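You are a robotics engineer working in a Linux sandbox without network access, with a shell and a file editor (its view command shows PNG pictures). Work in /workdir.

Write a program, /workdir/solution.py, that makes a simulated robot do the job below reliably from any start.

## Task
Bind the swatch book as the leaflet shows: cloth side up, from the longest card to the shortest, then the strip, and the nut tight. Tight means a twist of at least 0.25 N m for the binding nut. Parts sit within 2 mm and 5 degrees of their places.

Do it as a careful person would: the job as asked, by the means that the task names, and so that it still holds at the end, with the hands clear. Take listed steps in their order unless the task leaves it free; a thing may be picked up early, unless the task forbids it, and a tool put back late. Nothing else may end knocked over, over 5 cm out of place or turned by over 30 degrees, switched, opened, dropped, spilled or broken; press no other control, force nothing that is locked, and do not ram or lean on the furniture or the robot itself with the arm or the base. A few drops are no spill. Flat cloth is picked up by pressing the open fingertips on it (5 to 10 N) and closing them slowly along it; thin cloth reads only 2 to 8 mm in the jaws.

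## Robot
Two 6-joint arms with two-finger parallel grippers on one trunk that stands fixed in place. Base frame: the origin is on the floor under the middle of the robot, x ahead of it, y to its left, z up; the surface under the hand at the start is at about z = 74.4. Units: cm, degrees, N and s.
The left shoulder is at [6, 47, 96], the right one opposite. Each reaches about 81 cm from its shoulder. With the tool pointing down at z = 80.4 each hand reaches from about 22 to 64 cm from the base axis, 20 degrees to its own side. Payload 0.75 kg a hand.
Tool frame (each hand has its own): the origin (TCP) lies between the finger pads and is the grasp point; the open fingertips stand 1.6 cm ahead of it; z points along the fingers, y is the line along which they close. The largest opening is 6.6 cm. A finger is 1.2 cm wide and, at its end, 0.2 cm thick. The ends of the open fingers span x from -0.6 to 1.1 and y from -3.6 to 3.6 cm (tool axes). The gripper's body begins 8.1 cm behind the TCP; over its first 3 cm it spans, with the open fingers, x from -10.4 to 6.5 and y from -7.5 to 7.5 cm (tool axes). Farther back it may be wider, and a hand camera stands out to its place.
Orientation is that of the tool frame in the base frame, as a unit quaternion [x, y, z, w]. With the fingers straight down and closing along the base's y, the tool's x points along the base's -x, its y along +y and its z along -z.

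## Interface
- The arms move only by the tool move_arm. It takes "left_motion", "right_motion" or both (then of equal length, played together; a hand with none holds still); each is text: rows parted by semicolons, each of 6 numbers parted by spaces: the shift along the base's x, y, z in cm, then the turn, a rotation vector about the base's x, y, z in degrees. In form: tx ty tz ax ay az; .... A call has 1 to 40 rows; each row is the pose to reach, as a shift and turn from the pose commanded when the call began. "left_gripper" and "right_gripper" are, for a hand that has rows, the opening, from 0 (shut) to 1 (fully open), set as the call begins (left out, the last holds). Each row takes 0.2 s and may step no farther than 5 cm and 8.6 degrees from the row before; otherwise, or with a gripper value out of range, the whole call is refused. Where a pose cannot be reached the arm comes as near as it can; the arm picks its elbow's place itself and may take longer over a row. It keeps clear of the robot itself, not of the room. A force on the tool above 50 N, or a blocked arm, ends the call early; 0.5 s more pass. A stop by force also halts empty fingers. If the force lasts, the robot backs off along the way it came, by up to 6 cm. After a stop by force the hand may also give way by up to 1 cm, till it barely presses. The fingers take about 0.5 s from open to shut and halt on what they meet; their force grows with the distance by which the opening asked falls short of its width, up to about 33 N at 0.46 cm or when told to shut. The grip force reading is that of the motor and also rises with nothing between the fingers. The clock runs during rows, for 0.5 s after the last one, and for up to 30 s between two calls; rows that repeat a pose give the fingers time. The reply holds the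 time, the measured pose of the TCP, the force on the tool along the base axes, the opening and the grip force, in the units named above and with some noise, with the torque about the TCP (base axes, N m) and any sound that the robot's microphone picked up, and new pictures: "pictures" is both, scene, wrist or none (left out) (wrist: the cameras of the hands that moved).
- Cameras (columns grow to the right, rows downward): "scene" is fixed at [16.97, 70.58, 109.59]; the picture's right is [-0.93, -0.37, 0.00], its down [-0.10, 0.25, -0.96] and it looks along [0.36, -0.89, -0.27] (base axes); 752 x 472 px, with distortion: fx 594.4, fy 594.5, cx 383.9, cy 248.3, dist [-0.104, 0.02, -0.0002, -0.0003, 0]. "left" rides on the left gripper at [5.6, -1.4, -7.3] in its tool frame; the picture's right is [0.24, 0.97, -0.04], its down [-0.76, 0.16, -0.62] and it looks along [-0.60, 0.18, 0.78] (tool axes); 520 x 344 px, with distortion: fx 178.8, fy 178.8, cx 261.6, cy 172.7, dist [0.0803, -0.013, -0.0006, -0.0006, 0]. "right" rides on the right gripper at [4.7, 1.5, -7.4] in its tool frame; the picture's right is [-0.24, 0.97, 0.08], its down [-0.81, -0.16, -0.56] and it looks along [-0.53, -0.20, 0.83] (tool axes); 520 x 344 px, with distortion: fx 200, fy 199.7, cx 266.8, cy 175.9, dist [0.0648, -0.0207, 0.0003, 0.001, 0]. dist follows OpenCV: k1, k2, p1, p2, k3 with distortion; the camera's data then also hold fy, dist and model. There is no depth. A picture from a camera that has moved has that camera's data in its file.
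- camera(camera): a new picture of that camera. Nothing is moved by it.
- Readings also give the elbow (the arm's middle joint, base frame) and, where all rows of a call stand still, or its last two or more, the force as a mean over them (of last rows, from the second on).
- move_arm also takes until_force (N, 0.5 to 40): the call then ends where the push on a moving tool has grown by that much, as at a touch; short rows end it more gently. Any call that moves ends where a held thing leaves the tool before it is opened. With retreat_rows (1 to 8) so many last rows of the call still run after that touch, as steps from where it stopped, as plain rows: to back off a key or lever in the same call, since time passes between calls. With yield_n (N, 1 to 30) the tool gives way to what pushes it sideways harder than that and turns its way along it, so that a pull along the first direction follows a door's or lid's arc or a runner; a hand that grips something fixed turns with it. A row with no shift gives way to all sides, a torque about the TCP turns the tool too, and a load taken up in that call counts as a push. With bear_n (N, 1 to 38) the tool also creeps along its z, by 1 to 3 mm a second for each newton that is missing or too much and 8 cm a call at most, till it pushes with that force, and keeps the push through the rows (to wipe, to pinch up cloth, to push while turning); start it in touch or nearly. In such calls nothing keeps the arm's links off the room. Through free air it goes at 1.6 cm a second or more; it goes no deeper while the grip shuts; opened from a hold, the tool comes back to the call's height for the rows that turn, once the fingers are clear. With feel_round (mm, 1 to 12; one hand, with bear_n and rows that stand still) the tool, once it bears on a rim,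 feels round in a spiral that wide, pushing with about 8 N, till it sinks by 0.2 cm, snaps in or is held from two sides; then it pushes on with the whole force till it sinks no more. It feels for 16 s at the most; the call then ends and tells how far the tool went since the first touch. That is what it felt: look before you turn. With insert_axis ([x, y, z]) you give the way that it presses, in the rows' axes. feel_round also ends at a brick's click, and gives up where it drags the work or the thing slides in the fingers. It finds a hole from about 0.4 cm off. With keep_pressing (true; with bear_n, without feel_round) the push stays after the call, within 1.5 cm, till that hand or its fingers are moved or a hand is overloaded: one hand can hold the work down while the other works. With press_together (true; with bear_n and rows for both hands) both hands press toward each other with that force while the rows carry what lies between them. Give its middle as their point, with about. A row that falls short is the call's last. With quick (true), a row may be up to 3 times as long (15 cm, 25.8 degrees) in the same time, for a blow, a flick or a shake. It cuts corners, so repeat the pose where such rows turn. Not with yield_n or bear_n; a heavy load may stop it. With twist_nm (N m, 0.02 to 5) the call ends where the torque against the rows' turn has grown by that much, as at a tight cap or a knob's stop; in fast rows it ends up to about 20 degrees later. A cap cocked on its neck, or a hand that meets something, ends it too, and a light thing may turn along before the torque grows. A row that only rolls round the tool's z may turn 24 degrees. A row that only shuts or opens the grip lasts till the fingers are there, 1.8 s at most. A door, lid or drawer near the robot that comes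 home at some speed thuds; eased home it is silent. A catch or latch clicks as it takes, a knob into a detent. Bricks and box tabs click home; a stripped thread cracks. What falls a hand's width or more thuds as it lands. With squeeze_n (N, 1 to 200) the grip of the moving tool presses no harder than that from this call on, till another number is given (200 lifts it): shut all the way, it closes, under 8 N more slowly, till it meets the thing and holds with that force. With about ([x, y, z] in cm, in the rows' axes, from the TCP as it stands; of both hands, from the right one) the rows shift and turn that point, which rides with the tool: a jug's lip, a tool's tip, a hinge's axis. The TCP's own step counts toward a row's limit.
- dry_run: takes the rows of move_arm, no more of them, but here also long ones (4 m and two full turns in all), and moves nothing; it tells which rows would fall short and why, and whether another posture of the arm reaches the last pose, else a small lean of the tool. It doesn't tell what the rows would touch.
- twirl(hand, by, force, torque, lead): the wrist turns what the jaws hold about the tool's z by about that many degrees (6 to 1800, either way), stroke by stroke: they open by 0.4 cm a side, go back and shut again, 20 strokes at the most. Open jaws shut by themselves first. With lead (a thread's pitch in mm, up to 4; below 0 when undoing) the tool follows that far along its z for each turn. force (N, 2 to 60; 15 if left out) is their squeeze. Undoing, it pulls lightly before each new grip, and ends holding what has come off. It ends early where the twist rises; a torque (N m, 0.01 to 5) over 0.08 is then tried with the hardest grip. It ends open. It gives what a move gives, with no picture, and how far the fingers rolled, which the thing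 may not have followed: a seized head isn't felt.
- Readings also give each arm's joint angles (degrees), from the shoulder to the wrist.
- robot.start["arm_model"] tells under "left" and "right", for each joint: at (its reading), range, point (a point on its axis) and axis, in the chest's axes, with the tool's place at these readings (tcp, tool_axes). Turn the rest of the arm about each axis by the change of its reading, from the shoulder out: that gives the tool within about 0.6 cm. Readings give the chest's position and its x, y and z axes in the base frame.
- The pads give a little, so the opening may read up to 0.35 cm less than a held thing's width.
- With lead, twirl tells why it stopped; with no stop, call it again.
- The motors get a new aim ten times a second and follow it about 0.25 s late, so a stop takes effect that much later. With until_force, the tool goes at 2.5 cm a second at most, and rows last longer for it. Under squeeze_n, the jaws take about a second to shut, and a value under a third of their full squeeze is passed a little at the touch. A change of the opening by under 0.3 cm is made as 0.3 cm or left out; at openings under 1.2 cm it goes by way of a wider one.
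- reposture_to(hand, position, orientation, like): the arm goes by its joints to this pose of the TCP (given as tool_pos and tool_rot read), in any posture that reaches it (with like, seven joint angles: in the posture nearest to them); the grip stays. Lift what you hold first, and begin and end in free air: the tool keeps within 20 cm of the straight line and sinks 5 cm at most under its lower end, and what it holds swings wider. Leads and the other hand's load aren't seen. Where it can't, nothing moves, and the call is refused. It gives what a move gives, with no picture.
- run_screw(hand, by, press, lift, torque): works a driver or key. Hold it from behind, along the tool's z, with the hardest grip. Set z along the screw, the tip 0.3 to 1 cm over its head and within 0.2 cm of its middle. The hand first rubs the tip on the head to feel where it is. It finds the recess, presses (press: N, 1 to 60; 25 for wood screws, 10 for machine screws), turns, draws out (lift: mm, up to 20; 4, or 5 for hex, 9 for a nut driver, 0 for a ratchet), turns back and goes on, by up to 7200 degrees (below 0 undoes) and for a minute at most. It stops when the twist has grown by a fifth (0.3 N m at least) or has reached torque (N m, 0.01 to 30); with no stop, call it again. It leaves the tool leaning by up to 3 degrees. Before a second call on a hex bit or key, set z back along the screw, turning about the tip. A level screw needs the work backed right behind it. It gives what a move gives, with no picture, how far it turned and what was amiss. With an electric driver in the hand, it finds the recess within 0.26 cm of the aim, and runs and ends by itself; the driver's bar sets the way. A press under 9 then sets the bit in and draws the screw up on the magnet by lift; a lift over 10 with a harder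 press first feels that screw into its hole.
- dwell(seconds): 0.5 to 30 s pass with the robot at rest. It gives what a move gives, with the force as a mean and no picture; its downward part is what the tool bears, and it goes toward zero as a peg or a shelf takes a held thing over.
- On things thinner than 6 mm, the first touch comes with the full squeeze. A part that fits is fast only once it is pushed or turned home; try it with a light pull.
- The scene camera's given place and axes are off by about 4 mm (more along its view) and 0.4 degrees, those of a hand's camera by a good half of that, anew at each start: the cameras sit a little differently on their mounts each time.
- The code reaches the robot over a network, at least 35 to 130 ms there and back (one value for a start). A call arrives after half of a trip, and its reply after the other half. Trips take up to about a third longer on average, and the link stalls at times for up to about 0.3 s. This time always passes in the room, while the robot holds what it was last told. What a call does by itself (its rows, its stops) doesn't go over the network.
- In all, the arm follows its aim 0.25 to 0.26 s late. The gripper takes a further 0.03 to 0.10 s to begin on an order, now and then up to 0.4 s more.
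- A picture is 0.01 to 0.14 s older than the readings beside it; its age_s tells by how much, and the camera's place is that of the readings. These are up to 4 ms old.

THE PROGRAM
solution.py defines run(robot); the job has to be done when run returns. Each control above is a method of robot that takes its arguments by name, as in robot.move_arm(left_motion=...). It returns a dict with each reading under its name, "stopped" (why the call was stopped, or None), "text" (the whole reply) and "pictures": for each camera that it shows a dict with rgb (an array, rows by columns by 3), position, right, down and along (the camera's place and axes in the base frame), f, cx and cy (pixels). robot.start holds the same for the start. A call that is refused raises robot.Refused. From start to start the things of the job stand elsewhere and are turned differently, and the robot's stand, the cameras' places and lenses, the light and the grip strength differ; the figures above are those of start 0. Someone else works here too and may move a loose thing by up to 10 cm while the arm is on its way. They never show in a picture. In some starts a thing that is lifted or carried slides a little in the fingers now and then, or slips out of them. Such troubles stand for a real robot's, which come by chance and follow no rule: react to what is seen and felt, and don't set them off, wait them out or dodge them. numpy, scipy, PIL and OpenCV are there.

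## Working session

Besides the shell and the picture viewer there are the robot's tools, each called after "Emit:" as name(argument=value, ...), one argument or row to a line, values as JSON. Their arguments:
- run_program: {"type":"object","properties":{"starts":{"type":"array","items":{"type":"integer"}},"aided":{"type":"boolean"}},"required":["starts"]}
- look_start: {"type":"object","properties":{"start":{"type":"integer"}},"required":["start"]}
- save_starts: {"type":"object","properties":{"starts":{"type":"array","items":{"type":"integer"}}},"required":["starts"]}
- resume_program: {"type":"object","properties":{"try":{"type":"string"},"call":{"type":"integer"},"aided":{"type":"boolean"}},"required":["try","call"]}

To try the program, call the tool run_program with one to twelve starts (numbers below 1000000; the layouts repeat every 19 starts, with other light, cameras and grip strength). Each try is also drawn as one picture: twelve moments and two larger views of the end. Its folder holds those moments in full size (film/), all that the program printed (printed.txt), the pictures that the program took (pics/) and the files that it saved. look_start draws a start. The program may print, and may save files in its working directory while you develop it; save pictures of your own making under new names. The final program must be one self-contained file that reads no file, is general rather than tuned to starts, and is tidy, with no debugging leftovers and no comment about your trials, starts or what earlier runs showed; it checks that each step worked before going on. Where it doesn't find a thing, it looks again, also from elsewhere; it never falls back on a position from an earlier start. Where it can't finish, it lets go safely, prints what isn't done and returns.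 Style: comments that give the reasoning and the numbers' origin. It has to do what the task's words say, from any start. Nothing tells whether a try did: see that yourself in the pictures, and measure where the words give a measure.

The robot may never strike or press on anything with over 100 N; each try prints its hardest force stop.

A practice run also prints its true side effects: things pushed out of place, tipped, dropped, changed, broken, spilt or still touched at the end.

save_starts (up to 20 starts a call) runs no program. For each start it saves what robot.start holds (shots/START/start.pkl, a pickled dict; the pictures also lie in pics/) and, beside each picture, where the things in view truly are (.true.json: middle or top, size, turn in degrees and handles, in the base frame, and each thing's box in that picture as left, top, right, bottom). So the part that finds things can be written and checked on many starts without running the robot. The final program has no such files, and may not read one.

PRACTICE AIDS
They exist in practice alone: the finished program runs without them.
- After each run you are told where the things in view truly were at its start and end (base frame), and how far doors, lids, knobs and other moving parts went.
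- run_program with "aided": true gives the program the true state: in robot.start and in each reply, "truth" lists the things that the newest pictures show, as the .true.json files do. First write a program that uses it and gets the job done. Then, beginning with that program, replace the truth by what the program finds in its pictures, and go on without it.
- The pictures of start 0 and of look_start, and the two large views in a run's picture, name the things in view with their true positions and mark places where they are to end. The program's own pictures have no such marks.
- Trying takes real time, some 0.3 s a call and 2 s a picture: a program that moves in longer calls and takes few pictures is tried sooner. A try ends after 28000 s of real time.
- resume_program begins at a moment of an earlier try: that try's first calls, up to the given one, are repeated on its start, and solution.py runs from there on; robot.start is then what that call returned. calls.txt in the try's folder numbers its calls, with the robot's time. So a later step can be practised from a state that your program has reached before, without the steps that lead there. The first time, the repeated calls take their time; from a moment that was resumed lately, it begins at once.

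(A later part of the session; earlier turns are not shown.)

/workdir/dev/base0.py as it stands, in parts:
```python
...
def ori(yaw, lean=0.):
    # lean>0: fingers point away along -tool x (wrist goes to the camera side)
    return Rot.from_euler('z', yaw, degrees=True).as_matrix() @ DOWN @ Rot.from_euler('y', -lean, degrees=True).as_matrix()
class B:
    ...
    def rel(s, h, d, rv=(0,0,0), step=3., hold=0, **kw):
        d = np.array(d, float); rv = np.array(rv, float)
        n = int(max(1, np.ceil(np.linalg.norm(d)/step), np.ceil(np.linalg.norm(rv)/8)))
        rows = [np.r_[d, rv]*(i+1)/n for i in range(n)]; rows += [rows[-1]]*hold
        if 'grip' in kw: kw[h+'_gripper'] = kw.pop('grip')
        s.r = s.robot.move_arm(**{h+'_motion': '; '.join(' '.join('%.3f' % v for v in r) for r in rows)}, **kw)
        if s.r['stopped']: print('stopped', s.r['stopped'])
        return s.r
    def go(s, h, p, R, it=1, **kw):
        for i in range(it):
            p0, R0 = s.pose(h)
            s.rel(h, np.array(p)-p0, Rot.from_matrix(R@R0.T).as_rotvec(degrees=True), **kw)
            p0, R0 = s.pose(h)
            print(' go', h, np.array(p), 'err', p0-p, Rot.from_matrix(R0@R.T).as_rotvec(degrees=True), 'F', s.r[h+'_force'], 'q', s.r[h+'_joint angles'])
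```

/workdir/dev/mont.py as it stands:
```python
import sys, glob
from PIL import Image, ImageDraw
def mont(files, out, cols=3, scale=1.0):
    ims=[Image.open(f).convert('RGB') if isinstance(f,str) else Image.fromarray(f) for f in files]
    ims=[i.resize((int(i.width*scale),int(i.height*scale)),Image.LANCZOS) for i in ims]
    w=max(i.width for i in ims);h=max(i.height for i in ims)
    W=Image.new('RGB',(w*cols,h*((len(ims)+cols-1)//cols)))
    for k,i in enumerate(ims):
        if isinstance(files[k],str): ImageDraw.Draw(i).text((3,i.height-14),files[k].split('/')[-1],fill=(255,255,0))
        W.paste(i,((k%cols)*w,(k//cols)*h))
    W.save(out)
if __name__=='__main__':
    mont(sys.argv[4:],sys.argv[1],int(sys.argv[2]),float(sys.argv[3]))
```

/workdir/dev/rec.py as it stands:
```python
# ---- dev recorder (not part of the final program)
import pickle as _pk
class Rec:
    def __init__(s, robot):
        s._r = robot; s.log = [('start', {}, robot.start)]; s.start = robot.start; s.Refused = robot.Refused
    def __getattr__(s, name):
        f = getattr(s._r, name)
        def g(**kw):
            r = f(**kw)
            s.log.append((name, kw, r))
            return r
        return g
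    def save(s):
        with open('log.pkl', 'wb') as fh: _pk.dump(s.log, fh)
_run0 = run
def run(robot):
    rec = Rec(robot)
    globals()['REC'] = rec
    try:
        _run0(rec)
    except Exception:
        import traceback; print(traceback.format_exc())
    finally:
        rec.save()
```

View /workdir/v/a.png

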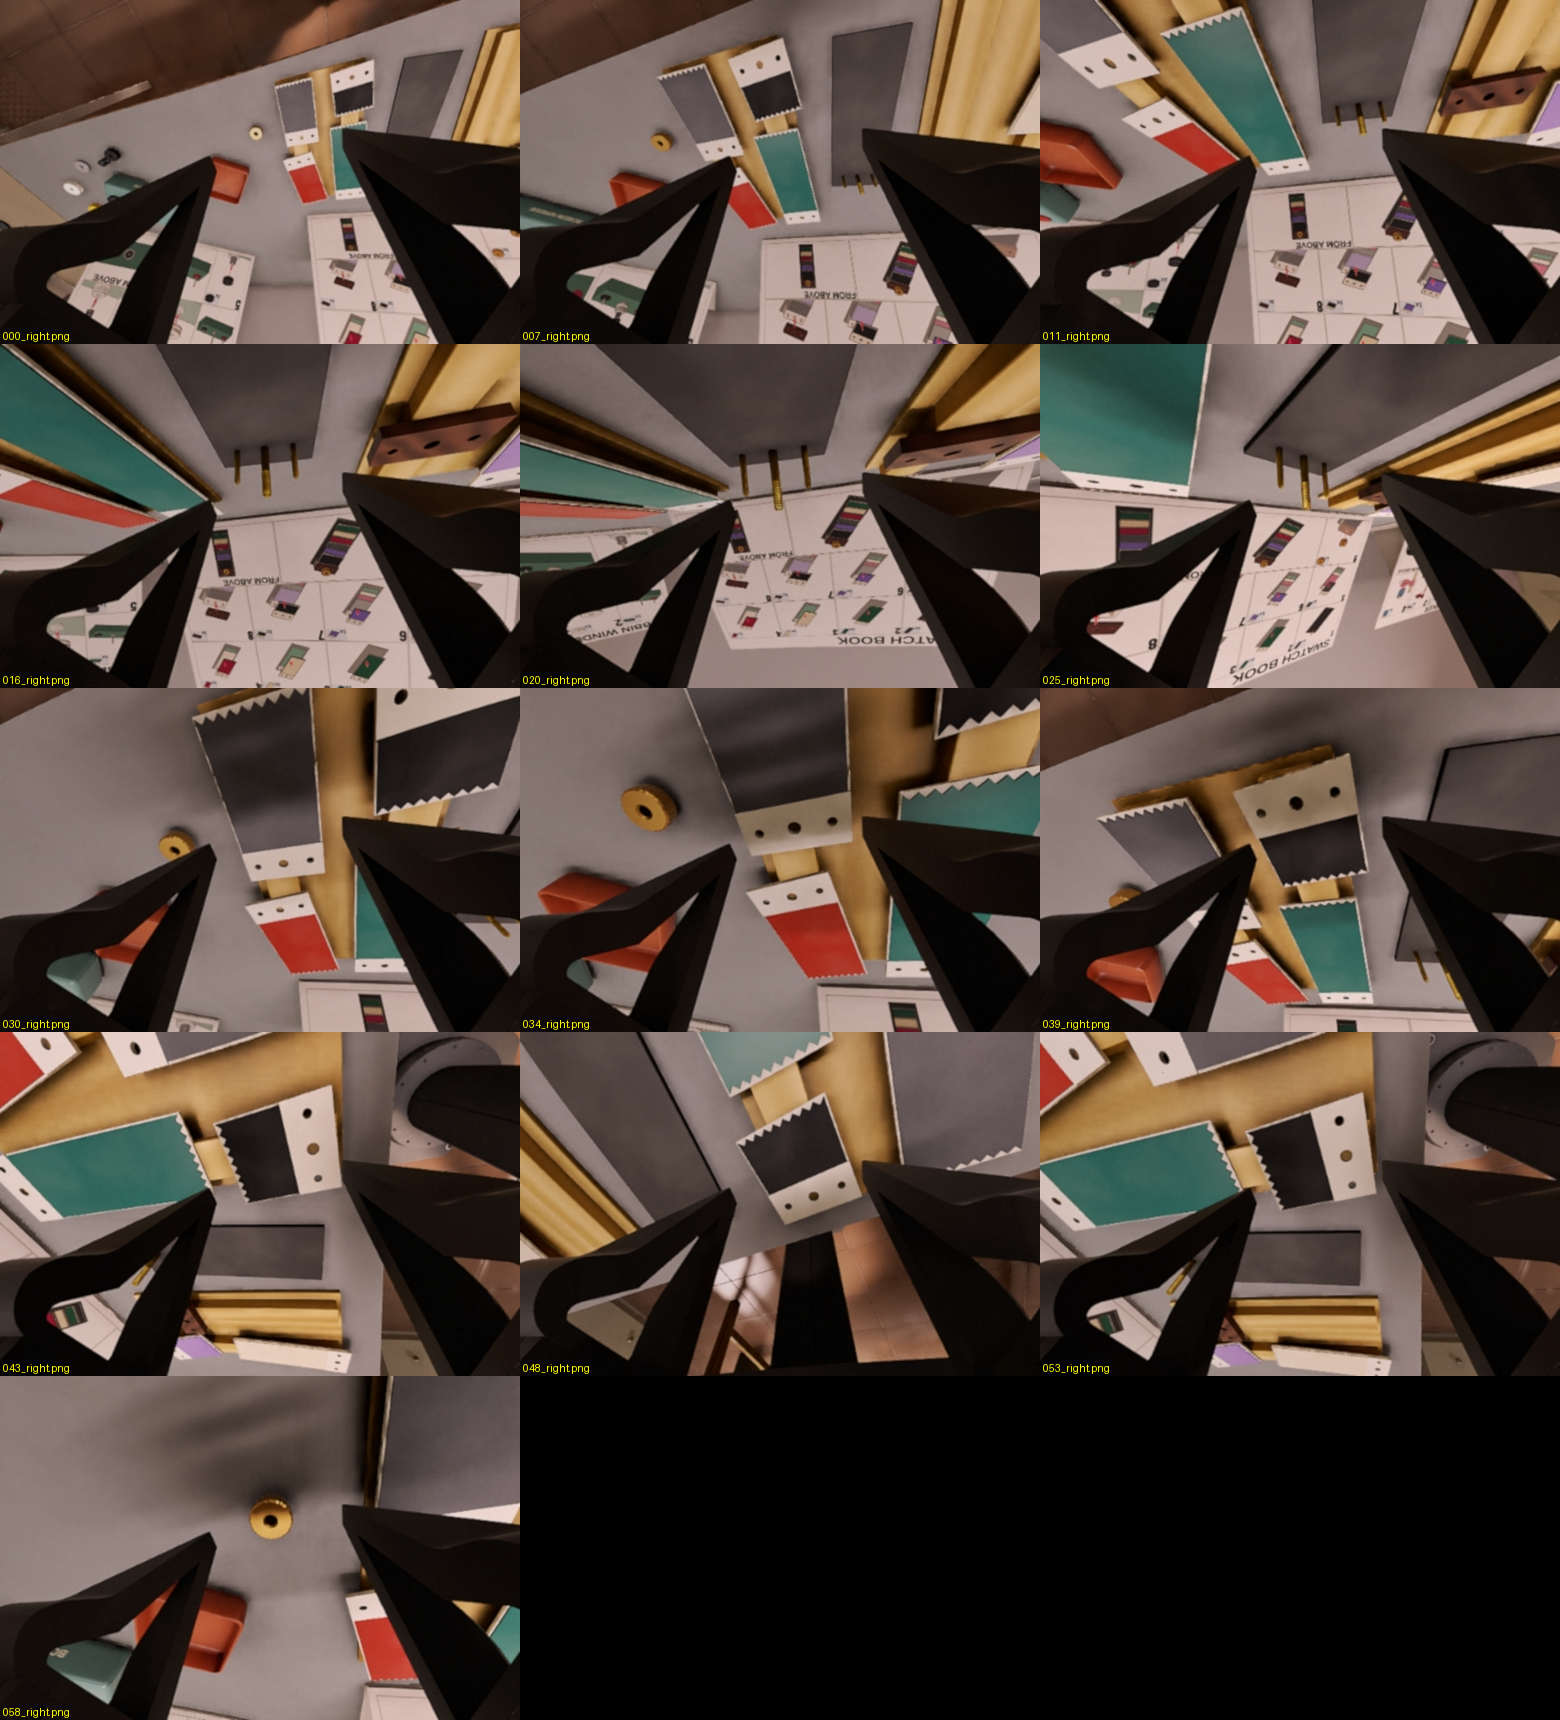

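```bash
cd /workdir && cat > dev/an.py <<'EOF'
import pickle, numpy as np, cv2, json, glob, sys
from scipy.spatial.transform import Rotation as Rot
sys.path.insert(0,'/workdir/dev')
from mont import mont
np.set_printoptions(precision=2, suppress=True, linewidth=200)
def load(n):
    d=glob.glob(f'/workdir/runs/{int(n):03d}_*')[0]
    return pickle.load(open(d+'/log.pkl','rb'))
def proj(p,X):
    X=np.atleast_2d(X); R=np.array([p['right'],p['down'],p['along']])
    c=(X-p['position'])@R.T
    x=c[:,:2]/np.maximum(c[:,2:],1e-3); r2=np.minimum((x**2).sum(1,keepdims=True),4); k=p['dist']
    x=x*(1+k[0]*r2+k[1]*r2**2)
    return x*[p['f'],p['fy']]+[p['cx'],p['cy']]
def outline(t,z=None,n=20):
    w,l,h=t['size']; c=np.array(t['centre']); z=t['foot_top_z'][1] if z is None else z
    R=Rot.from_euler('z',t['yaw'],degrees=True).as_matrix()
    P=np.array([[-1,-1],[1,-1],[1,1],[-1,1],[-1,-1]])*[w/2,l/2]
    P=np.concatenate([np.linspace(P[i],P[i+1],n) for i in range(4)])
    X=np.c_[P,np.zeros(len(P))]@R.T+c; X[:,2]=z
    return X
def line(im,uv,col,s=1):
    cv2.polylines(im,[np.round(((np.clip(uv,-2000,2000)+.5)*s-.5)*16).astype(np.int32)],False,col,1,cv2.LINE_AA,4)
EOF
python3 -c "
import sys; sys.path.insert(0,'dev')
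from an import *
L=load(2); T=L[0][2]['truth']; print(T if isinstance(T,dict) else T[:1])
ims=[]
for n,kw,r in L:
    if n=='camera':
        p=r['pictures']['right']; im=cv2.resize(p['rgb'],None,fx=1.5,fy=1.5,interpolation=cv2.INTER_CUBIC)
        for t in T:
            if 'swatch' in t['name'] or 'binding' in t['name']:
                line(im,proj(p,outline(t,74.8 if 'back' in t['name'] else None)),(0,255,0),1.5)
        Rt=Rot.from_quat(last['right_tool_rot']).as_matrix(); pt=np.array(last['right_tool_pos'])
        for y in (-3.3,3.3):
            line(im,proj(p,np.array([[-.6,y,1.6],[.6,y,1.6],[.6,y,0],[-.6,y,0],[-.6,y,1.6]])@Rt.T+pt),(255,0,255),1.5)
        ims.append(im)
    else: last=r
mont([ims[i] for i in (1,2,6,7,8,9)],'v/a.png',2)
from PIL import Image
a=[np.array(Image.open('runs/002_start0/pics/'+f+'_right.png').crop(b).resize((750,600),Image.BICUBIC)) for f,b in [('020',(200,90,325,190)),('025',(200,90,325,190)),('039',(185,60,360,200)),('058',(190,100,365,240))]]
mont(a,'v/b.png',2)
"
```

```text
[{'name': 'swatch book back', 'centre': [48.1, -1.4, 76.6], 'size': [7.0, 19.0, 4.3], 'yaw': -94.0, 'tilt': 0, 'foot_top_z': [74.4, 78.7]}]
```

View /workdir/v/a.png

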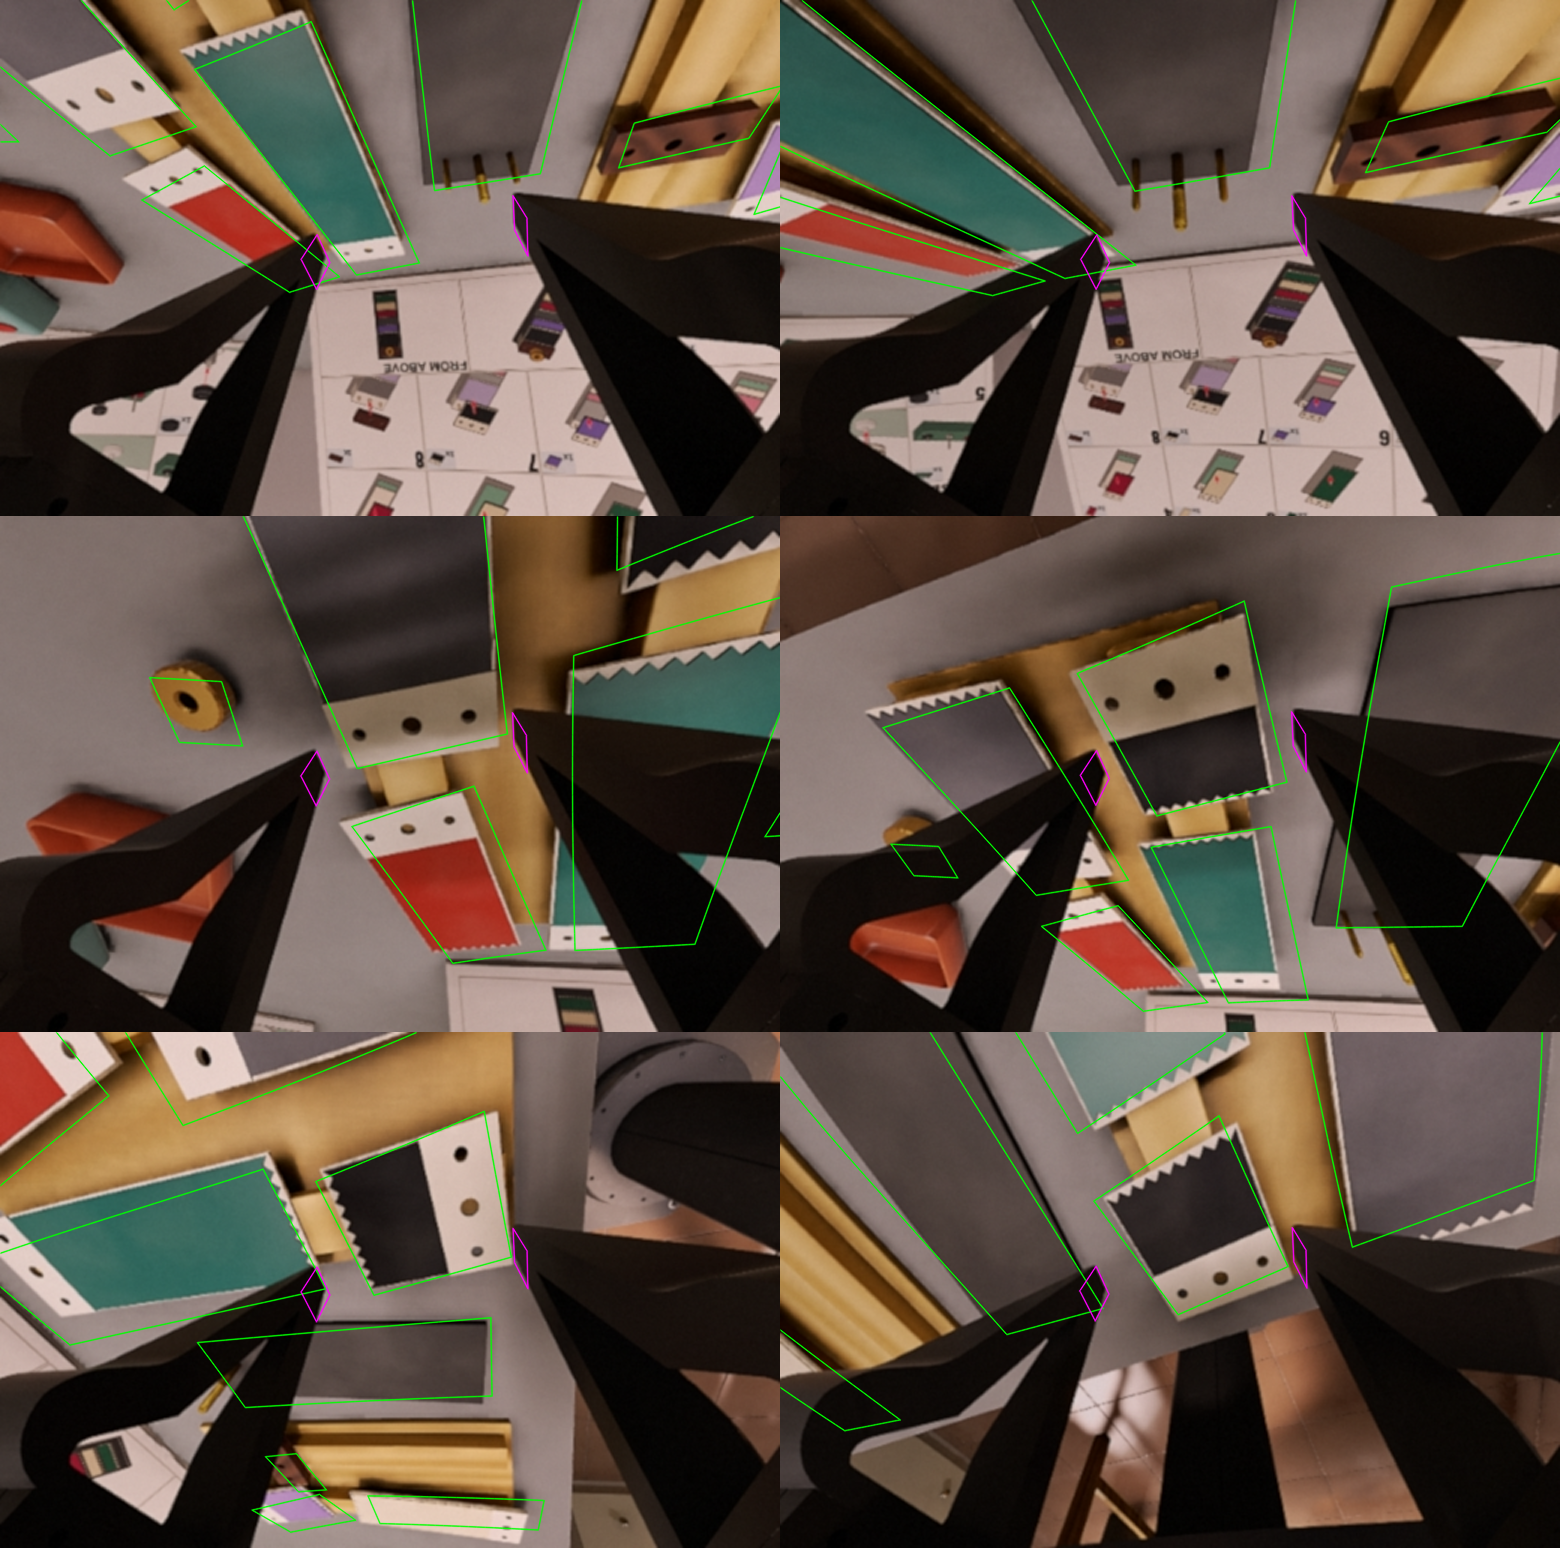

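View /workdir/v/b.png

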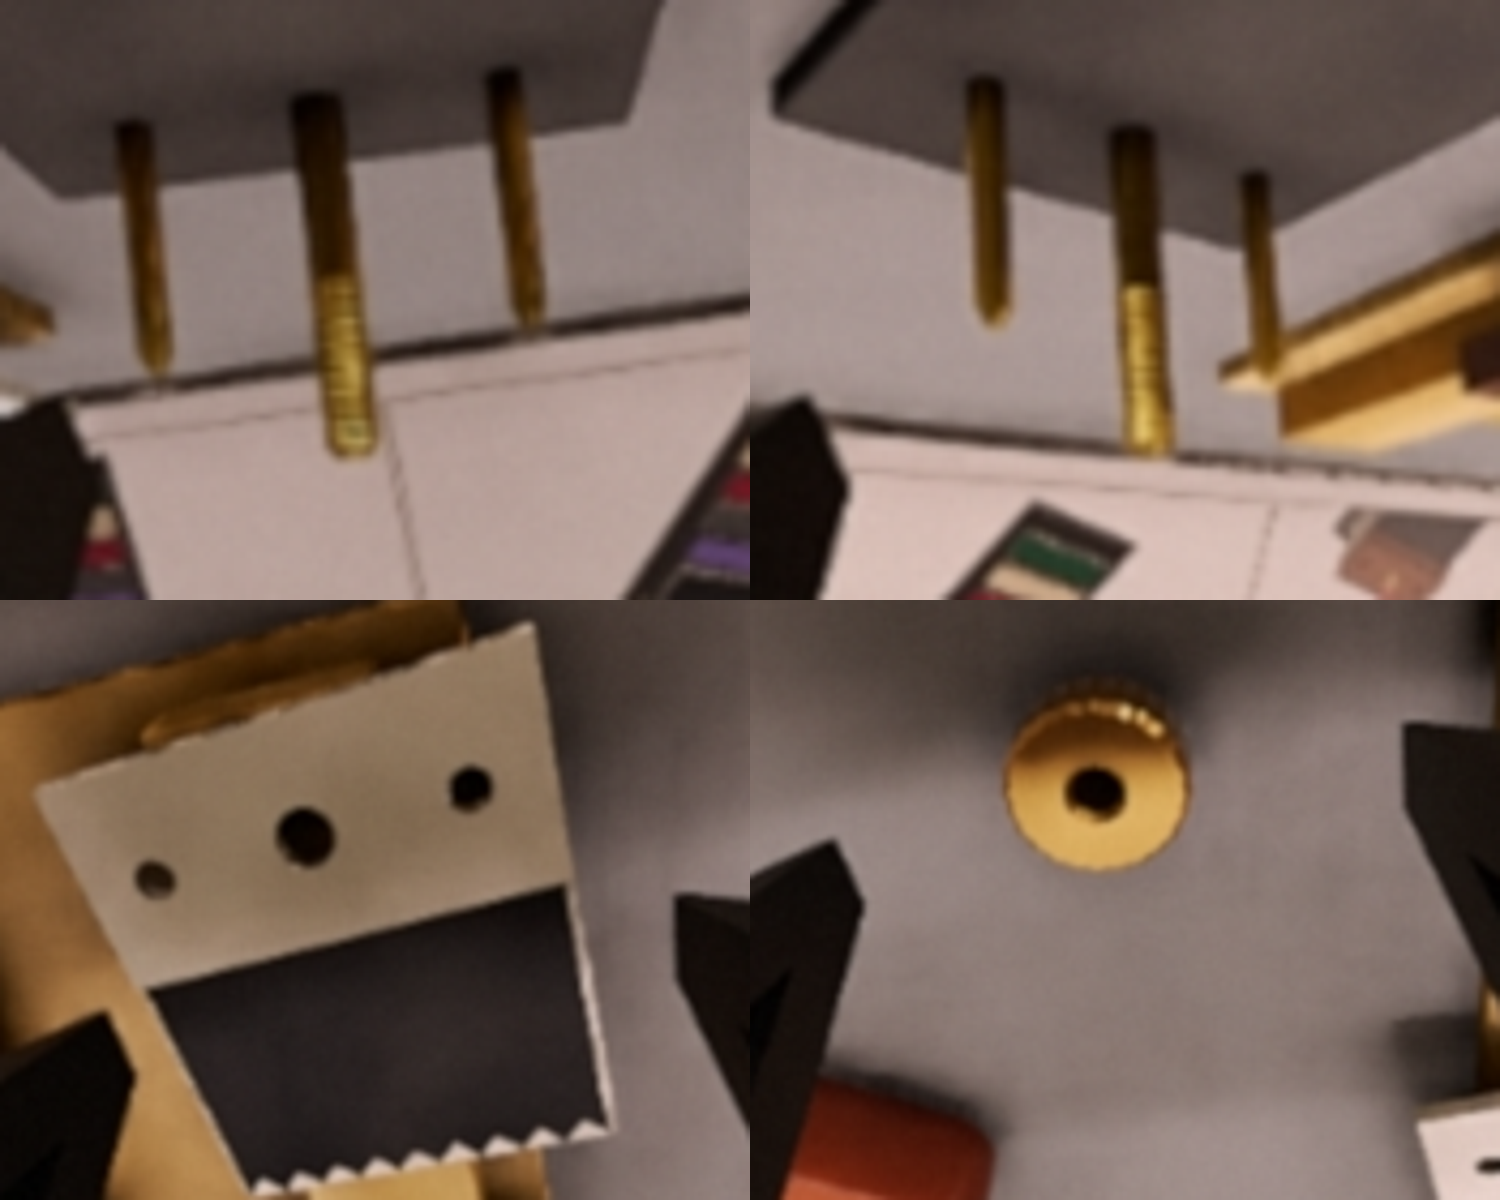

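```bash
cd /workdir && cat > dev/e2.py <<'EOF'
def run(robot):
    b = B(robot)
    b.go('left', [25, 30, 100], ori(0))
    b.go('right', [38,-2,86], ori(0))
    for ax in range(3):
        for sg in (1,-1,-1,1):
            for i in range(10):
                d=np.zeros(3); d[ax]=0.1*sg
                b.rel('right', d)
    rng=np.random.default_rng(0)
    for i in range(60):
        b.rel('right', rng.normal(size=3)*rng.choice([.1,.3,.6]), rng.normal(size=3)*rng.choice([0,.3,1]))
        if i%10==0: b.r=robot.dwell(seconds=2)
EOF
cat dev/base0.py dev/e2.py dev/rec.py > solution.py
```

```text
(no output)
```

Emit:
run_program(
  starts=[0,1],
)

```text
start 0: the program ran to its end; ended at 159 s after 188 calls; force stops 0; side effects: none; picture: runs/003_start0/film.png
truly, at the start (base frame, cm): swatch book back middle [48.1, -1.4, 76.6], turned -94.0 degrees; green satin swatch middle [55.0, -11.3, 76.3], turned -87.0 degrees; cream cotton swatch middle [43.7, 16.6, 76.3], turned 85.0 degrees; red satin swatch middle [57.8, -19.5, 76.3], turned 102.0 degrees; grey wool swatch middle [43.6, -19.8, 76.3], turned -87.0 degrees; purple lining swatch middle [58.8, 16.5, 76.3], turned -73.0 degrees; black crepe swatch middle [41.1, -11.3, 76.3], turned 97.0 degrees; binding strip middle [55.3, 7.7, 76.5], turned -88.0 degrees; binding nut middle [45.9, -27.9, 75.1], turned -15.0 degrees; card rest middle [50.6, -15.6, 75.3], turned -87.0 degrees; card rest middle [50.0, 11.9, 75.3], turned -88.0 degrees; orange tray middle [56.3, -37.5, 75.7], turned -29.0 degrees
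truly, at the end (base frame, cm): swatch book back middle [48.1, -1.4, 76.6], turned -94.0 degrees; green satin swatch middle [55.0, -11.3, 76.3], turned -87.0 degrees; cream cotton swatch middle [43.7, 16.6, 76.3], turned 85.0 degrees; red satin swatch middle [57.8, -19.5, 76.3], turned 102.0 degrees; grey wool swatch middle [43.6, -19.8, 76.3], turned -87.0 degrees; purple lining swatch middle [58.8, 16.5, 76.3], turned -73.0 degrees; black crepe swatch middle [41.1, -11.3, 76.3], turned 97.0 degrees; binding strip middle [55.3, 7.7, 76.5], turned -88.0 degrees; binding nut middle [45.9, -27.9, 75.1], turned -15.0 degrees; card rest middle [50.0, 11.9, 75.3], turned -88.0 degrees; card rest middle [50.6, -15.6, 75.3], turned -87.0 degrees; nozzle slider middle [39.9, 43.7, 75.8], turned -78.0 degrees; jar lid middle [52.8, 33.7, 75.6], turned -106.0 degrees; chalk jar middle [48.2, 48.1, 76.9], turned -133.0 degrees; puffer bulb middle [53.6, 43.9, 77.4], turned -92.0 degrees; orange tray middle [56.3, -37.5, 75.7], turned -29.0 degrees
 go left [ 25  30 100] err [-0.09 -0.22  0.85] [-0.34  0.23  0.23] F [4.3, -5.1, 2.4] q [42.0, -18.6, 0.0, 119.2, 0.4, 79.4, 42.1]
 go right [38 -2 86] err [ 0.03 -0.32 -0.35] [-0.34  0.11  0.11] F [-8.0, -13.8, -0.4] q [54.4, 46.5, 0.0, 56.4, -0.1, 77.5, 54.3]

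start 1: the program ran to its end; ended at 156 s after 188 calls; force stops 0; side effects: none; picture: runs/003_start1/film.png
truly, at the start (base frame, cm): swatch book back middle [37.5, -3.2, 75.7], turned 109.0 degrees; green satin swatch middle [49.1, 22.1, 75.5], turned 98.0 degrees; cream cotton swatch middle [39.9, -18.1, 75.5], turned 98.0 degrees; red satin swatch middle [51.3, 14.2, 75.5], turned 98.0 degrees; grey wool swatch middle [35.5, 13.6, 75.5], turned 79.0 degrees; purple lining swatch middle [55.0, -16.1, 75.5], turned 103.0 degrees; black crepe swatch middle [33.3, 22.1, 75.5], turned 76.0 degrees; binding strip middle [51.5, -25.6, 75.7], turned -118.0 degrees; binding nut middle [46.0, -21.3, 74.8], turned 179.0 degrees; card rest middle [43.8, 17.8, 74.5], turned -89.0 degrees; jar lid middle [46.4, 34.8, 74.8], turned -78.0 degrees; card rest middle [47.0, -21.5, 74.5], turned -82.0 degrees; nozzle slider middle [33.0, 38.7, 74.9], turned -111.0 degrees; puffer bulb middle [57.2, 36.4, 76.4], turned -124.0 degrees; chalk jar middle [44.0, 47.1, 76.0], turned -59.0 degrees; orange tray middle [45.3, -41.8, 74.8], turned -45.0 degrees
truly, at the end (base frame, cm): swatch book back middle [37.5, -3.2, 75.7], turned 109.0 degrees; green satin swatch middle [49.1, 22.1, 75.5], turned 98.0 degrees; cream cotton swatch middle [39.9, -18.1, 75.5], turned 98.0 degrees; red satin swatch middle [51.3, 14.2, 75.5], turned 98.0 degrees; grey wool swatch middle [35.5, 13.6, 75.5], turned 79.0 degrees; purple lining swatch middle [55.0, -16.1, 75.5], turned 103.0 degrees; black crepe swatch middle [33.3, 22.1, 75.5], turned 76.0 degrees; binding strip middle [51.5, -25.6, 75.7], turned -118.0 degrees; binding nut middle [46.0, -21.3, 74.8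], turned 179.0 degrees; card rest middle [43.8, 17.8, 74.5], turned -89.0 degrees; card rest middle [47.0, -21.5, 74.5], turned -82.0 degrees; nozzle slider middle [33.0, 38.7, 74.9], turned -111.0 degrees; jar lid middle [46.4, 34.8, 74.8], turned -78.0 degrees; chalk jar middle [44.0, 47.1, 76.0], turned -59.0 degrees; leaflet middle [75.9, -10.5, 86.7], turned -91.0 degrees; puffer bulb middle [57.2, 36.4, 76.4], turned -124.0 degrees
 go left [ 25  30 100] err [ 0.21 -0.42  0.54] [-0.46 -0.34  0.  ] F [4.7, -4.7, 1.8] q [42.2, -18.1, 0.0, 119.4, 0.1, 78.2, 42.1]
 go right [38 -2 86] err [-0.05 -0.66 -0.14] [-0.11  0.23  0.23] F [-7.6, -11.7, -0.3] q [54.2, 45.5, 0.0, 58.0, 0.1, 76.8, 54.0]
```

```bash
cd /workdir && cat > dev/kin0.py <<'EOF'
import numpy as np
from scipy.spatial.transform import Rotation as Rot
IDX=[0,1,3,4,5,6]
class Kin:
    def __init__(s,start,h):
        m=start['arm_model'][h]; c=np.array(start['chest position'])
        s.q0=np.radians(m['at'])[IDX]; s.P=np.array(m['point'])[IDX]+c; s.A=np.array(m['axis'])[IDX]
        s.A/=np.linalg.norm(s.A,axis=1,keepdims=True)
        s.tcp=np.array(m['tcp'])+c; s.R=Rot.from_matrix(np.array(m['tool_axes']).T).as_matrix()
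    def fk(s,q):
        R=np.eye(3);t=np.zeros(3);A=[];P=[]
        for i in range(6):
            A.append(R@s.A[i]);P.append(R@s.P[i]+t)
            Ri=Rot.from_rotvec(s.A[i]*(q[i]-s.q0[i])).as_matrix()
            t=t+R@(s.P[i]-Ri@s.P[i]);R=R@Ri
        p=R@s.tcp+t;A=np.array(A);P=np.array(P)
        return p,R@s.R,np.r_[np.cross(A,p-P).T,A.T]
    def ik(s,p,R,q):
        q=np.array(q,float)
        for i in range(20):
            p0,R0,J=s.fk(q); e=np.r_[p-p0,Rot.from_matrix(R@R0.T).as_rotvec()]
            if np.abs(e).max()<1e-6:break
            q+=np.linalg.solve(J,e)
        return q
def pose(r,h): return np.array(r[h+'_tool_pos']),Rot.from_quat(r[h+'_tool_rot']).as_matrix()
def rq(r,h): return np.radians(r[h+'_joint angles'])[IDX]
EOF
cat > dev/plot.py <<'EOF'
import numpy as np, cv2
COL=[(200,0,0),(0,150,0),(0,0,220),(200,130,0),(150,0,150),(0,150,150),(0,0,0)]
def plot(series,w=750,h=220,title='',xs=None,lines=True):
    im=np.full((h,w,3),255,np.uint8)
    lo=min(np.nanmin(s) for s in series);hi=max(np.nanmax(s) for s in series);hi+=1e-9
    for k,s in enumerate(series):
        x=np.arange(len(s)) if xs is None else np.asarray(xs)
        x=(x-x.min())/(np.ptp(x)+1e-9)*(w-50)+45
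        pts=np.c_[x,h-8-(np.array(s)-lo)/(hi-lo)*(h-25)].astype(np.int32)
        if lines: cv2.polylines(im,[pts],False,COL[k%7],1,cv2.LINE_AA)
        for p in pts: cv2.circle(im,tuple(map(int,p)),1 if lines else 2,COL[k%7],-1)
    cv2.putText(im,'%.2f'%hi,(0,20),0,.4,(0,0,0));cv2.putText(im,'%.2f'%lo,(0,h-5),0,.4,(0,0,0));cv2.putText(im,title+('' if xs is None else ' x %.2f..%.2f'%(np.min(xs),np.max(xs))),(80,12),0,.45,(0,0,0))
    return im
EOF
cat > dev/a3.py <<'EOF'
from an import *; from kin0 import *; from plot import *
ims=[]
for st in (0,1):
    L=pickle.load(open(f'/workdir/runs/003_start{st}/log.pkl','rb')); h='right'
    K=Kin(L[0][2],h); pc,Rc=pose(L[0][2],h); Q=[];QC=[];T=[]
    print(Rot.from_matrix(K.R@Rc.T).as_rotvec(degrees=True))
    for n,kw,r in L[1:]:
        if h+'_motion' in kw:
            d=np.array(kw[h+'_motion'].split(';')[-1].split(),float); pc=pc+d[:3];Rc=Rot.from_rotvec(d[3:],degrees=True).as_matrix()@Rc
        elif n!='dwell': continue
        q=K.ik(*pose(r,h),rq(r,h)); QC.append(K.ik(pc,Rc,q)); Q.append(rq(r,h))
        J=K.fk(q)[2]; T.append(J.T@np.r_[np.array(r[h+'_force'])/100,r[h+'_wrist_torque']])
    Q=np.degrees(Q);QC=np.degrees(QC);T=np.array(T)
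    for j in range(6):
        if st==0:
            ims.append(plot([Q[:,j],QC[:,j]],w=1000,title=f'q{j}')); ims.append(plot([T[:,j]],w=500,xs=QC[:,j]-Q[:,j],lines=False))
        e=QC[:,j]-Q[:,j]
        print(j,np.percentile(e,[2,10,50,90,98]),np.polyfit(e,T[:,j],1),np.percentile(T[:,j],[2,10,90,98]))
    print(J)
cv2.imwrite('/workdir/v/a.png',np.vstack([np.hstack(ims[2*i:2*i+2]) for i in range(6)])[...,::-1])
EOF
cd dev && python3 a3.py
```

```text
[-0.05 -0.   -0.02]
0 [-0.54 -0.47  0.05  0.23  0.31] [-0.76 -0.1 ] [-0.75 -0.53  0.43  0.64]
1 [-1.2  -0.94  0.14  0.75  1.02] [0.6  0.28] [-2.12 -1.46  1.96  2.47]
2 [-2.42 -2.12 -1.29 -0.74 -0.41] [-4.45 -6.02] [-4.45 -4.19  4.28  4.53]
3 [-0.01  0.14  0.34  0.34  0.64] [-0.02  0.02] [-0.3  -0.18  0.24  0.32]
4 [0.31 0.47 0.77 1.06 1.23] [ 3.1  -2.33] [-3.64 -3.39  3.14  3.33]
5 [-0.72 -0.58 -0.11  0.1   0.38] [-0.25 -0.05] [-0.12 -0.09  0.12  0.14]
[[-44.58  -4.88 -15.48 -15.74 -11.45   0.  ]
 [ 30.77  -7.01 -22.26  11.01 -16.35  -0.01]
 [  0.   -54.17 -29.88   0.19  -0.74  -0.  ]
 [  0.    -0.82  -0.82   0.55  -0.82   0.01]
 [  0.     0.57   0.57   0.8    0.57   0.04]
 [  1.     0.     0.    -0.24   0.01  -1.  ]]
[-0.01  0.04  0.03]
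0 [-0.45 -0.37  0.15  0.35  0.46] [-0.87 -0.07] [-0.76 -0.59  0.38  0.67]
1 [-0.94 -0.81  0.38  0.98  1.1 ] [0.56 0.24] [-1.85 -1.49  1.96  2.39]
2 [-2.39 -2.19 -1.47 -0.78 -0.57] [-5.25 -7.47] [-4.36 -4.11  4.12  4.37]
3 [-0.34 -0.2   0.11  0.11  0.31] [ 0.07 -0.01] [-0.28 -0.21  0.21  0.35]
4 [0.37 0.51 0.83 1.1  1.25] [ 3.67 -3.05] [-3.55 -3.38  2.97  3.22]
5 [-0.45 -0.31  0.17  0.41  0.57] [-0.28  0.03] [-0.12 -0.1   0.13  0.15]
[[-44.57  -4.83 -15.47 -15.75 -11.44   0.  ]
 [ 30.78  -6.95 -22.24  11.   -16.36  -0.01]
 [  0.   -54.17 -29.91   0.17  -0.77  -0.  ]
 [  0.    -0.82  -0.82   0.55  -0.82   0.01]
 [  0.     0.57   0.57   0.8    0.57   0.04]
 [  1.     0.    -0.    -0.24   0.01  -1.  ]]
```

View /workdir/v/a.png

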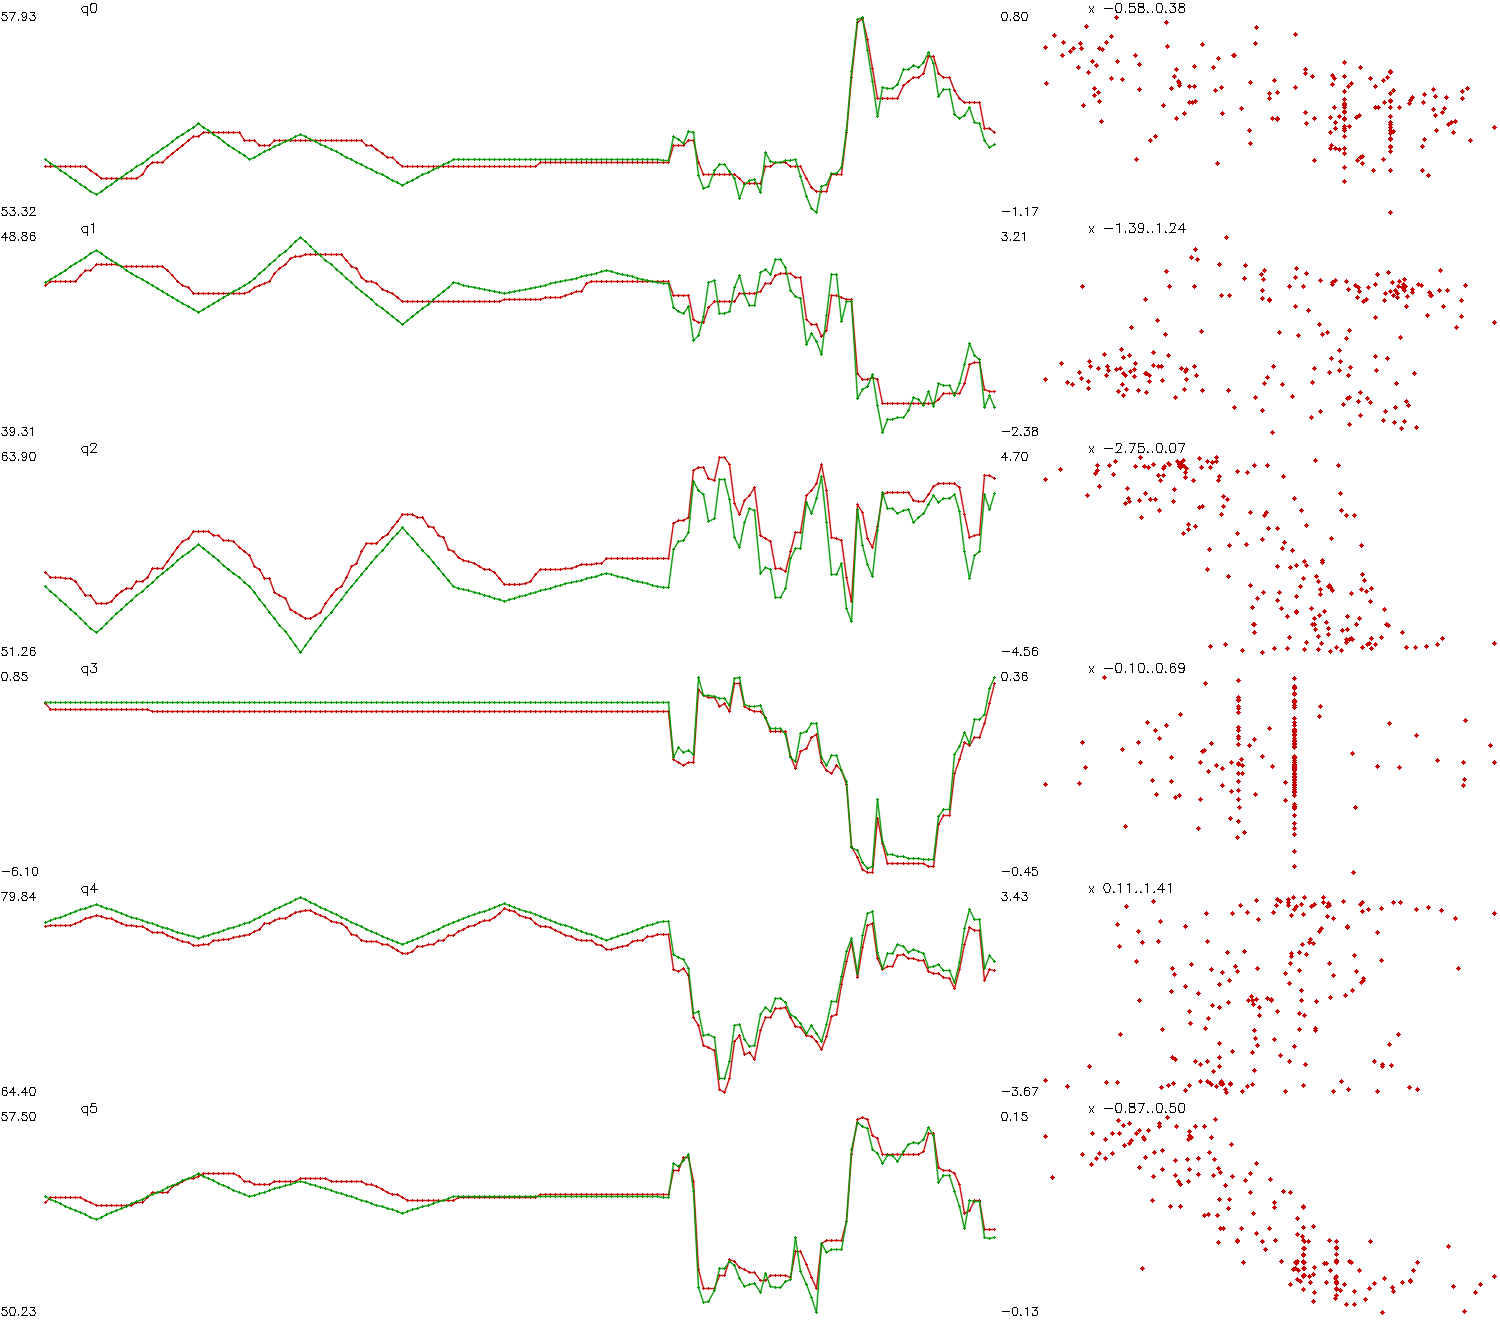

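```bash
cd /workdir && cat > dev/e3.py <<'EOF'
def run(robot):
    b = B(robot); h='right'
    def show(tag, name):
        r = robot.camera(camera=h)
        print(tag, 'w', b.r[h+'_gripper_width'], 'f', b.r[h+'_finger_force'], b.r[h+'_tool_pos'], b.r[h+'_force'], [(t['centre'],t['yaw'],t['tilt']) for t in r['truth'] if name in t['name']], b.r.get('sound'))
    b.go('left', [25, 30, 100], ori(0))
    b.go(h, [41.5,-11.4,81], ori(7), it=2)
    b.go(h, [41.5,-11.4,77.3], ori(7), it=2)
    show('open','black')
    b.rel(h,[0,0,0],grip=0,squeeze_n=10,hold=3); show('shut 10','black')
    b.rel(h,[0,0,4]); show('lift','black')
    b.rel(h,[0,0,0],grip=0,squeeze_n=200,hold=3); show('shut max','black')
    b.go(h, [39,-31,81], ori(7), it=2)
    b.go(h, [39,-31,76.3], ori(7), it=2); show('down','black')
    b.rel(h,[0,0,0],grip=1,hold=3); show('open','black')
    for i in range(8):
        b.rel(h,[0,0,-.2]); print(b.r[h+'_tool_pos'], b.r[h+'_force'])
    b.rel(h,[0,0,0],grip=0,squeeze_n=10,hold=3); show('shut 10','black')
    b.rel(h,[0,0,5]); show('lift','black')
    b.go(h, [39,-31,76.3], ori(7), it=1)
    b.rel(h,[0,0,0],grip=1,hold=3); show('open','black')
    b.rel(h,[0,0,10])
    b.go(h, [56,-2,84], ori(86,0)@Rot.from_euler('x',0,degrees=True).as_matrix() if 0 else ori(45,35), it=2, grip=.4)
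    show('above','back')
    b.go(h, [55.6,-2.7,79], ori(45,35), it=2); show('at post','back')
    b.rel(h,[0,0,0],grip=0,squeeze_n=200,hold=3); show('shut','back')
    b.rel(h,[-3,0,0],step=.5); show('drag','back')
    b.rel(h,[0,0,5],step=.5); show('lift','back')
    b.rel(h,[-5,0,0],[0,0,40],step=.5); show('turn','back')
    b.rel(h,[0,0,0],[0,0,-40],step=.5); show('turn','back')
    b.rel(h,[0,0,-5],step=.5); show('down','back')
    b.rel(h,[0,0,0],grip=.5,hold=3); b.rel(h,[0,0,8]); show('open','back')
EOF
sed -i "s/^            print(' go'/            if 0: print(' go'/" dev/base0.py
cat dev/base0.py dev/e3.py dev/rec.py > solution.py
```

```text
(no output)
```

Emit:
run_program(
  starts=[0],
  aided=true,
)

```text
start 0: the program ran to its end; ended at 60 s after 56 calls; force stops 0; side effects: none; picture: runs/004_start0/film.png
truly, at the start (base frame, cm): swatch book back middle [48.1, -1.4, 76.6], turned -94.0 degrees; green satin swatch middle [55.0, -11.3, 76.3], turned -87.0 degrees; cream cotton swatch middle [43.7, 16.6, 76.3], turned 85.0 degrees; red satin swatch middle [57.8, -19.5, 76.3], turned 102.0 degrees; grey wool swatch middle [43.6, -19.8, 76.3], turned -87.0 degrees; purple lining swatch middle [58.8, 16.5, 76.3], turned -73.0 degrees; black crepe swatch middle [41.1, -11.3, 76.3], turned 97.0 degrees; binding strip middle [55.3, 7.7, 76.5], turned -88.0 degrees; binding nut middle [45.9, -27.9, 75.1], turned -15.0 degrees; card rest middle [50.6, -15.6, 75.3], turned -87.0 degrees; card rest middle [50.0, 11.9, 75.3], turned -88.0 degrees; orange tray middle [56.3, -37.5, 75.7], turned -29.0 degrees
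truly, at the end (base frame, cm): swatch book back middle [39.7, -1.4, 76.6], turned -92.0 degrees; green satin swatch middle [55.0, -11.2, 76.3], turned -87.0 degrees; cream cotton swatch middle [43.7, 16.6, 76.3], turned 85.0 degrees; red satin swatch middle [57.8, -19.4, 76.3], turned 102.0 degrees; grey wool swatch middle [43.6, -19.7, 76.3], turned -87.0 degrees; purple lining swatch middle [58.8, 16.5, 76.3], turned -73.0 degrees; black crepe swatch middle [41.8, -12.6, 76.3], turned 96.0 degrees; binding strip middle [55.3, 7.7, 76.5], turned -88.0 degrees; binding nut middle [45.9, -27.9, 75.1], turned -15.0 degrees; card rest middle [50.6, -15.5, 75.3], turned -87.0 degrees; card rest middle [50.0, 11.9, 75.3], turned -88.0 degrees; nozzle slider middle [39.9, 43.7, 75.8], turned -78.0 degrees; leaflet middle [79.7, 2.0, 88.5], turned -89.0 degrees; jar lid middle [52.8, 33.7, 75.6], turned -106.0 degrees; orange tray middle [56.3, -37.5, 75.7], turned -29.0 degrees; chalk jar middle [48.2, 48.1, 76.9], turned -133.0 degrees
open w 6.6 f 0.1 [41.68, -11.09, 77.65] [4.5, 3.8, 7.3] [([42.1, -12.2, 76.7], 83.0, 30)] None
shut 10 w 4.19 f 7.9 [42.0, -12.06, 77.61] [-0.3, -3.7, 12.1] [([42.1, -12.1, 76.8], 84.0, 33)] None
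lift w 3.04 f 0.1 [40.93, -11.91, 79.55] [3.0, 1.7, -5.3] [([41.8, -12.6, 76.3], 96.0, 0)] None
shut max w 0.0 f 23.7 [40.83, -12.02, 79.59] [-1.9, -1.7, -5.1] [([41.8, -12.6, 76.3], 96.0, 0)] None
down w 0.0 f 24.5 [38.86, -31.18, 76.24] [-1.2, -2.5, 2.7] [([41.8, -12.6, 76.3], 96.0, 0)] None
open w 6.42 f 0.1 [39.08, -32.39, 76.24] [-2.8, -10.5, 9.7] [([41.8, -12.6, 76.3], 96.0, 0)] None
[39.08, -32.36, 76.24] [-4.3, -9.6, 12.3]
[39.09, -32.34, 76.22] [-3.6, -8.9, 16.7]
[39.1, -32.35, 76.22] [-6.1, -10.8, 23.5]
[39.11, -32.35, 76.21] [-8.1, -11.4, 27.6]
[39.11, -32.34, 76.21] [-9.4, -12.7, 31.0]
[39.12, -32.33, 76.2] [-13.2, -15.2, 37.2]
[39.12, -32.33, 76.2] [-14.9, -15.4, 40.4]
[39.13, -32.32, 76.2] [-15.9, -16.2, 44.0]
shut 10 w 0.0 f 16.4 [38.56, -29.18, 76.1] [-18.4, 0.2, 32.5] [([41.8, -12.6, 76.3], 96.0, 0)] None
lift w 0.0 f 16.8 [38.41, -30.96, 78.7] [1.2, 2.2, -5.1] [([41.8, -12.6, 76.3], 96.0, 0)] None
open w 6.54 f 0.0 [39.24, -30.8, 76.99] [-7.8, -1.7, 2.9] [([41.8, -12.6, 76.3], 96.0, 0)] None
above w 2.67 f 0.0 [56.19, -1.92, 83.82] [-11.8, -10.6, 1.5] [([48.1, -1.4, 76.6], -94.0, 0)] None
at post w 2.67 f 0.1 [55.52, -2.62, 78.95] [1.7, 2.1, 3.4] [([48.1, -1.4, 76.6], -94.0, 0)] None
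shut w 0.47 f 32.7 [55.45, -2.61, 78.86] [-7.3, -4.8, 4.1] [([47.7, -1.1, 76.6], -93.0, 0)] None
drag w 0.47 f 32.7 [53.66, -3.14, 78.94] [11.8, 7.4, 2.3] [([45.9, -1.4, 76.7], -94.0, 2)] None
lift w 0.43 f 33.1 [52.31, -3.1, 81.5] [5.3, 4.1, -6.0] [([44.6, -1.6, 79.3], -93.0, 7)] None
turn w 0.43 f 33.2 [46.89, -2.78, 82.37] [-4.3, -3.3, -1.7] [([40.4, -6.5, 80.0], -53.0, 7)] None
turn w 0.43 f 33.4 [47.34, -2.87, 82.06] [9.3, 9.5, -4.7] [([39.6, -1.4, 79.9], -93.0, 6)] None
down w 0.43 f 33.2 [47.56, -2.62, 79.06] [1.9, 1.0, 4.2] [([39.7, -1.2, 76.9], -92.0, 5)] None
open w 3.32 f 0.2 [47.1, -3.27, 84.54] [-1.0, -1.0, -4.7] [([39.7, -1.4, 76.6], -92.0, 0)] None
```

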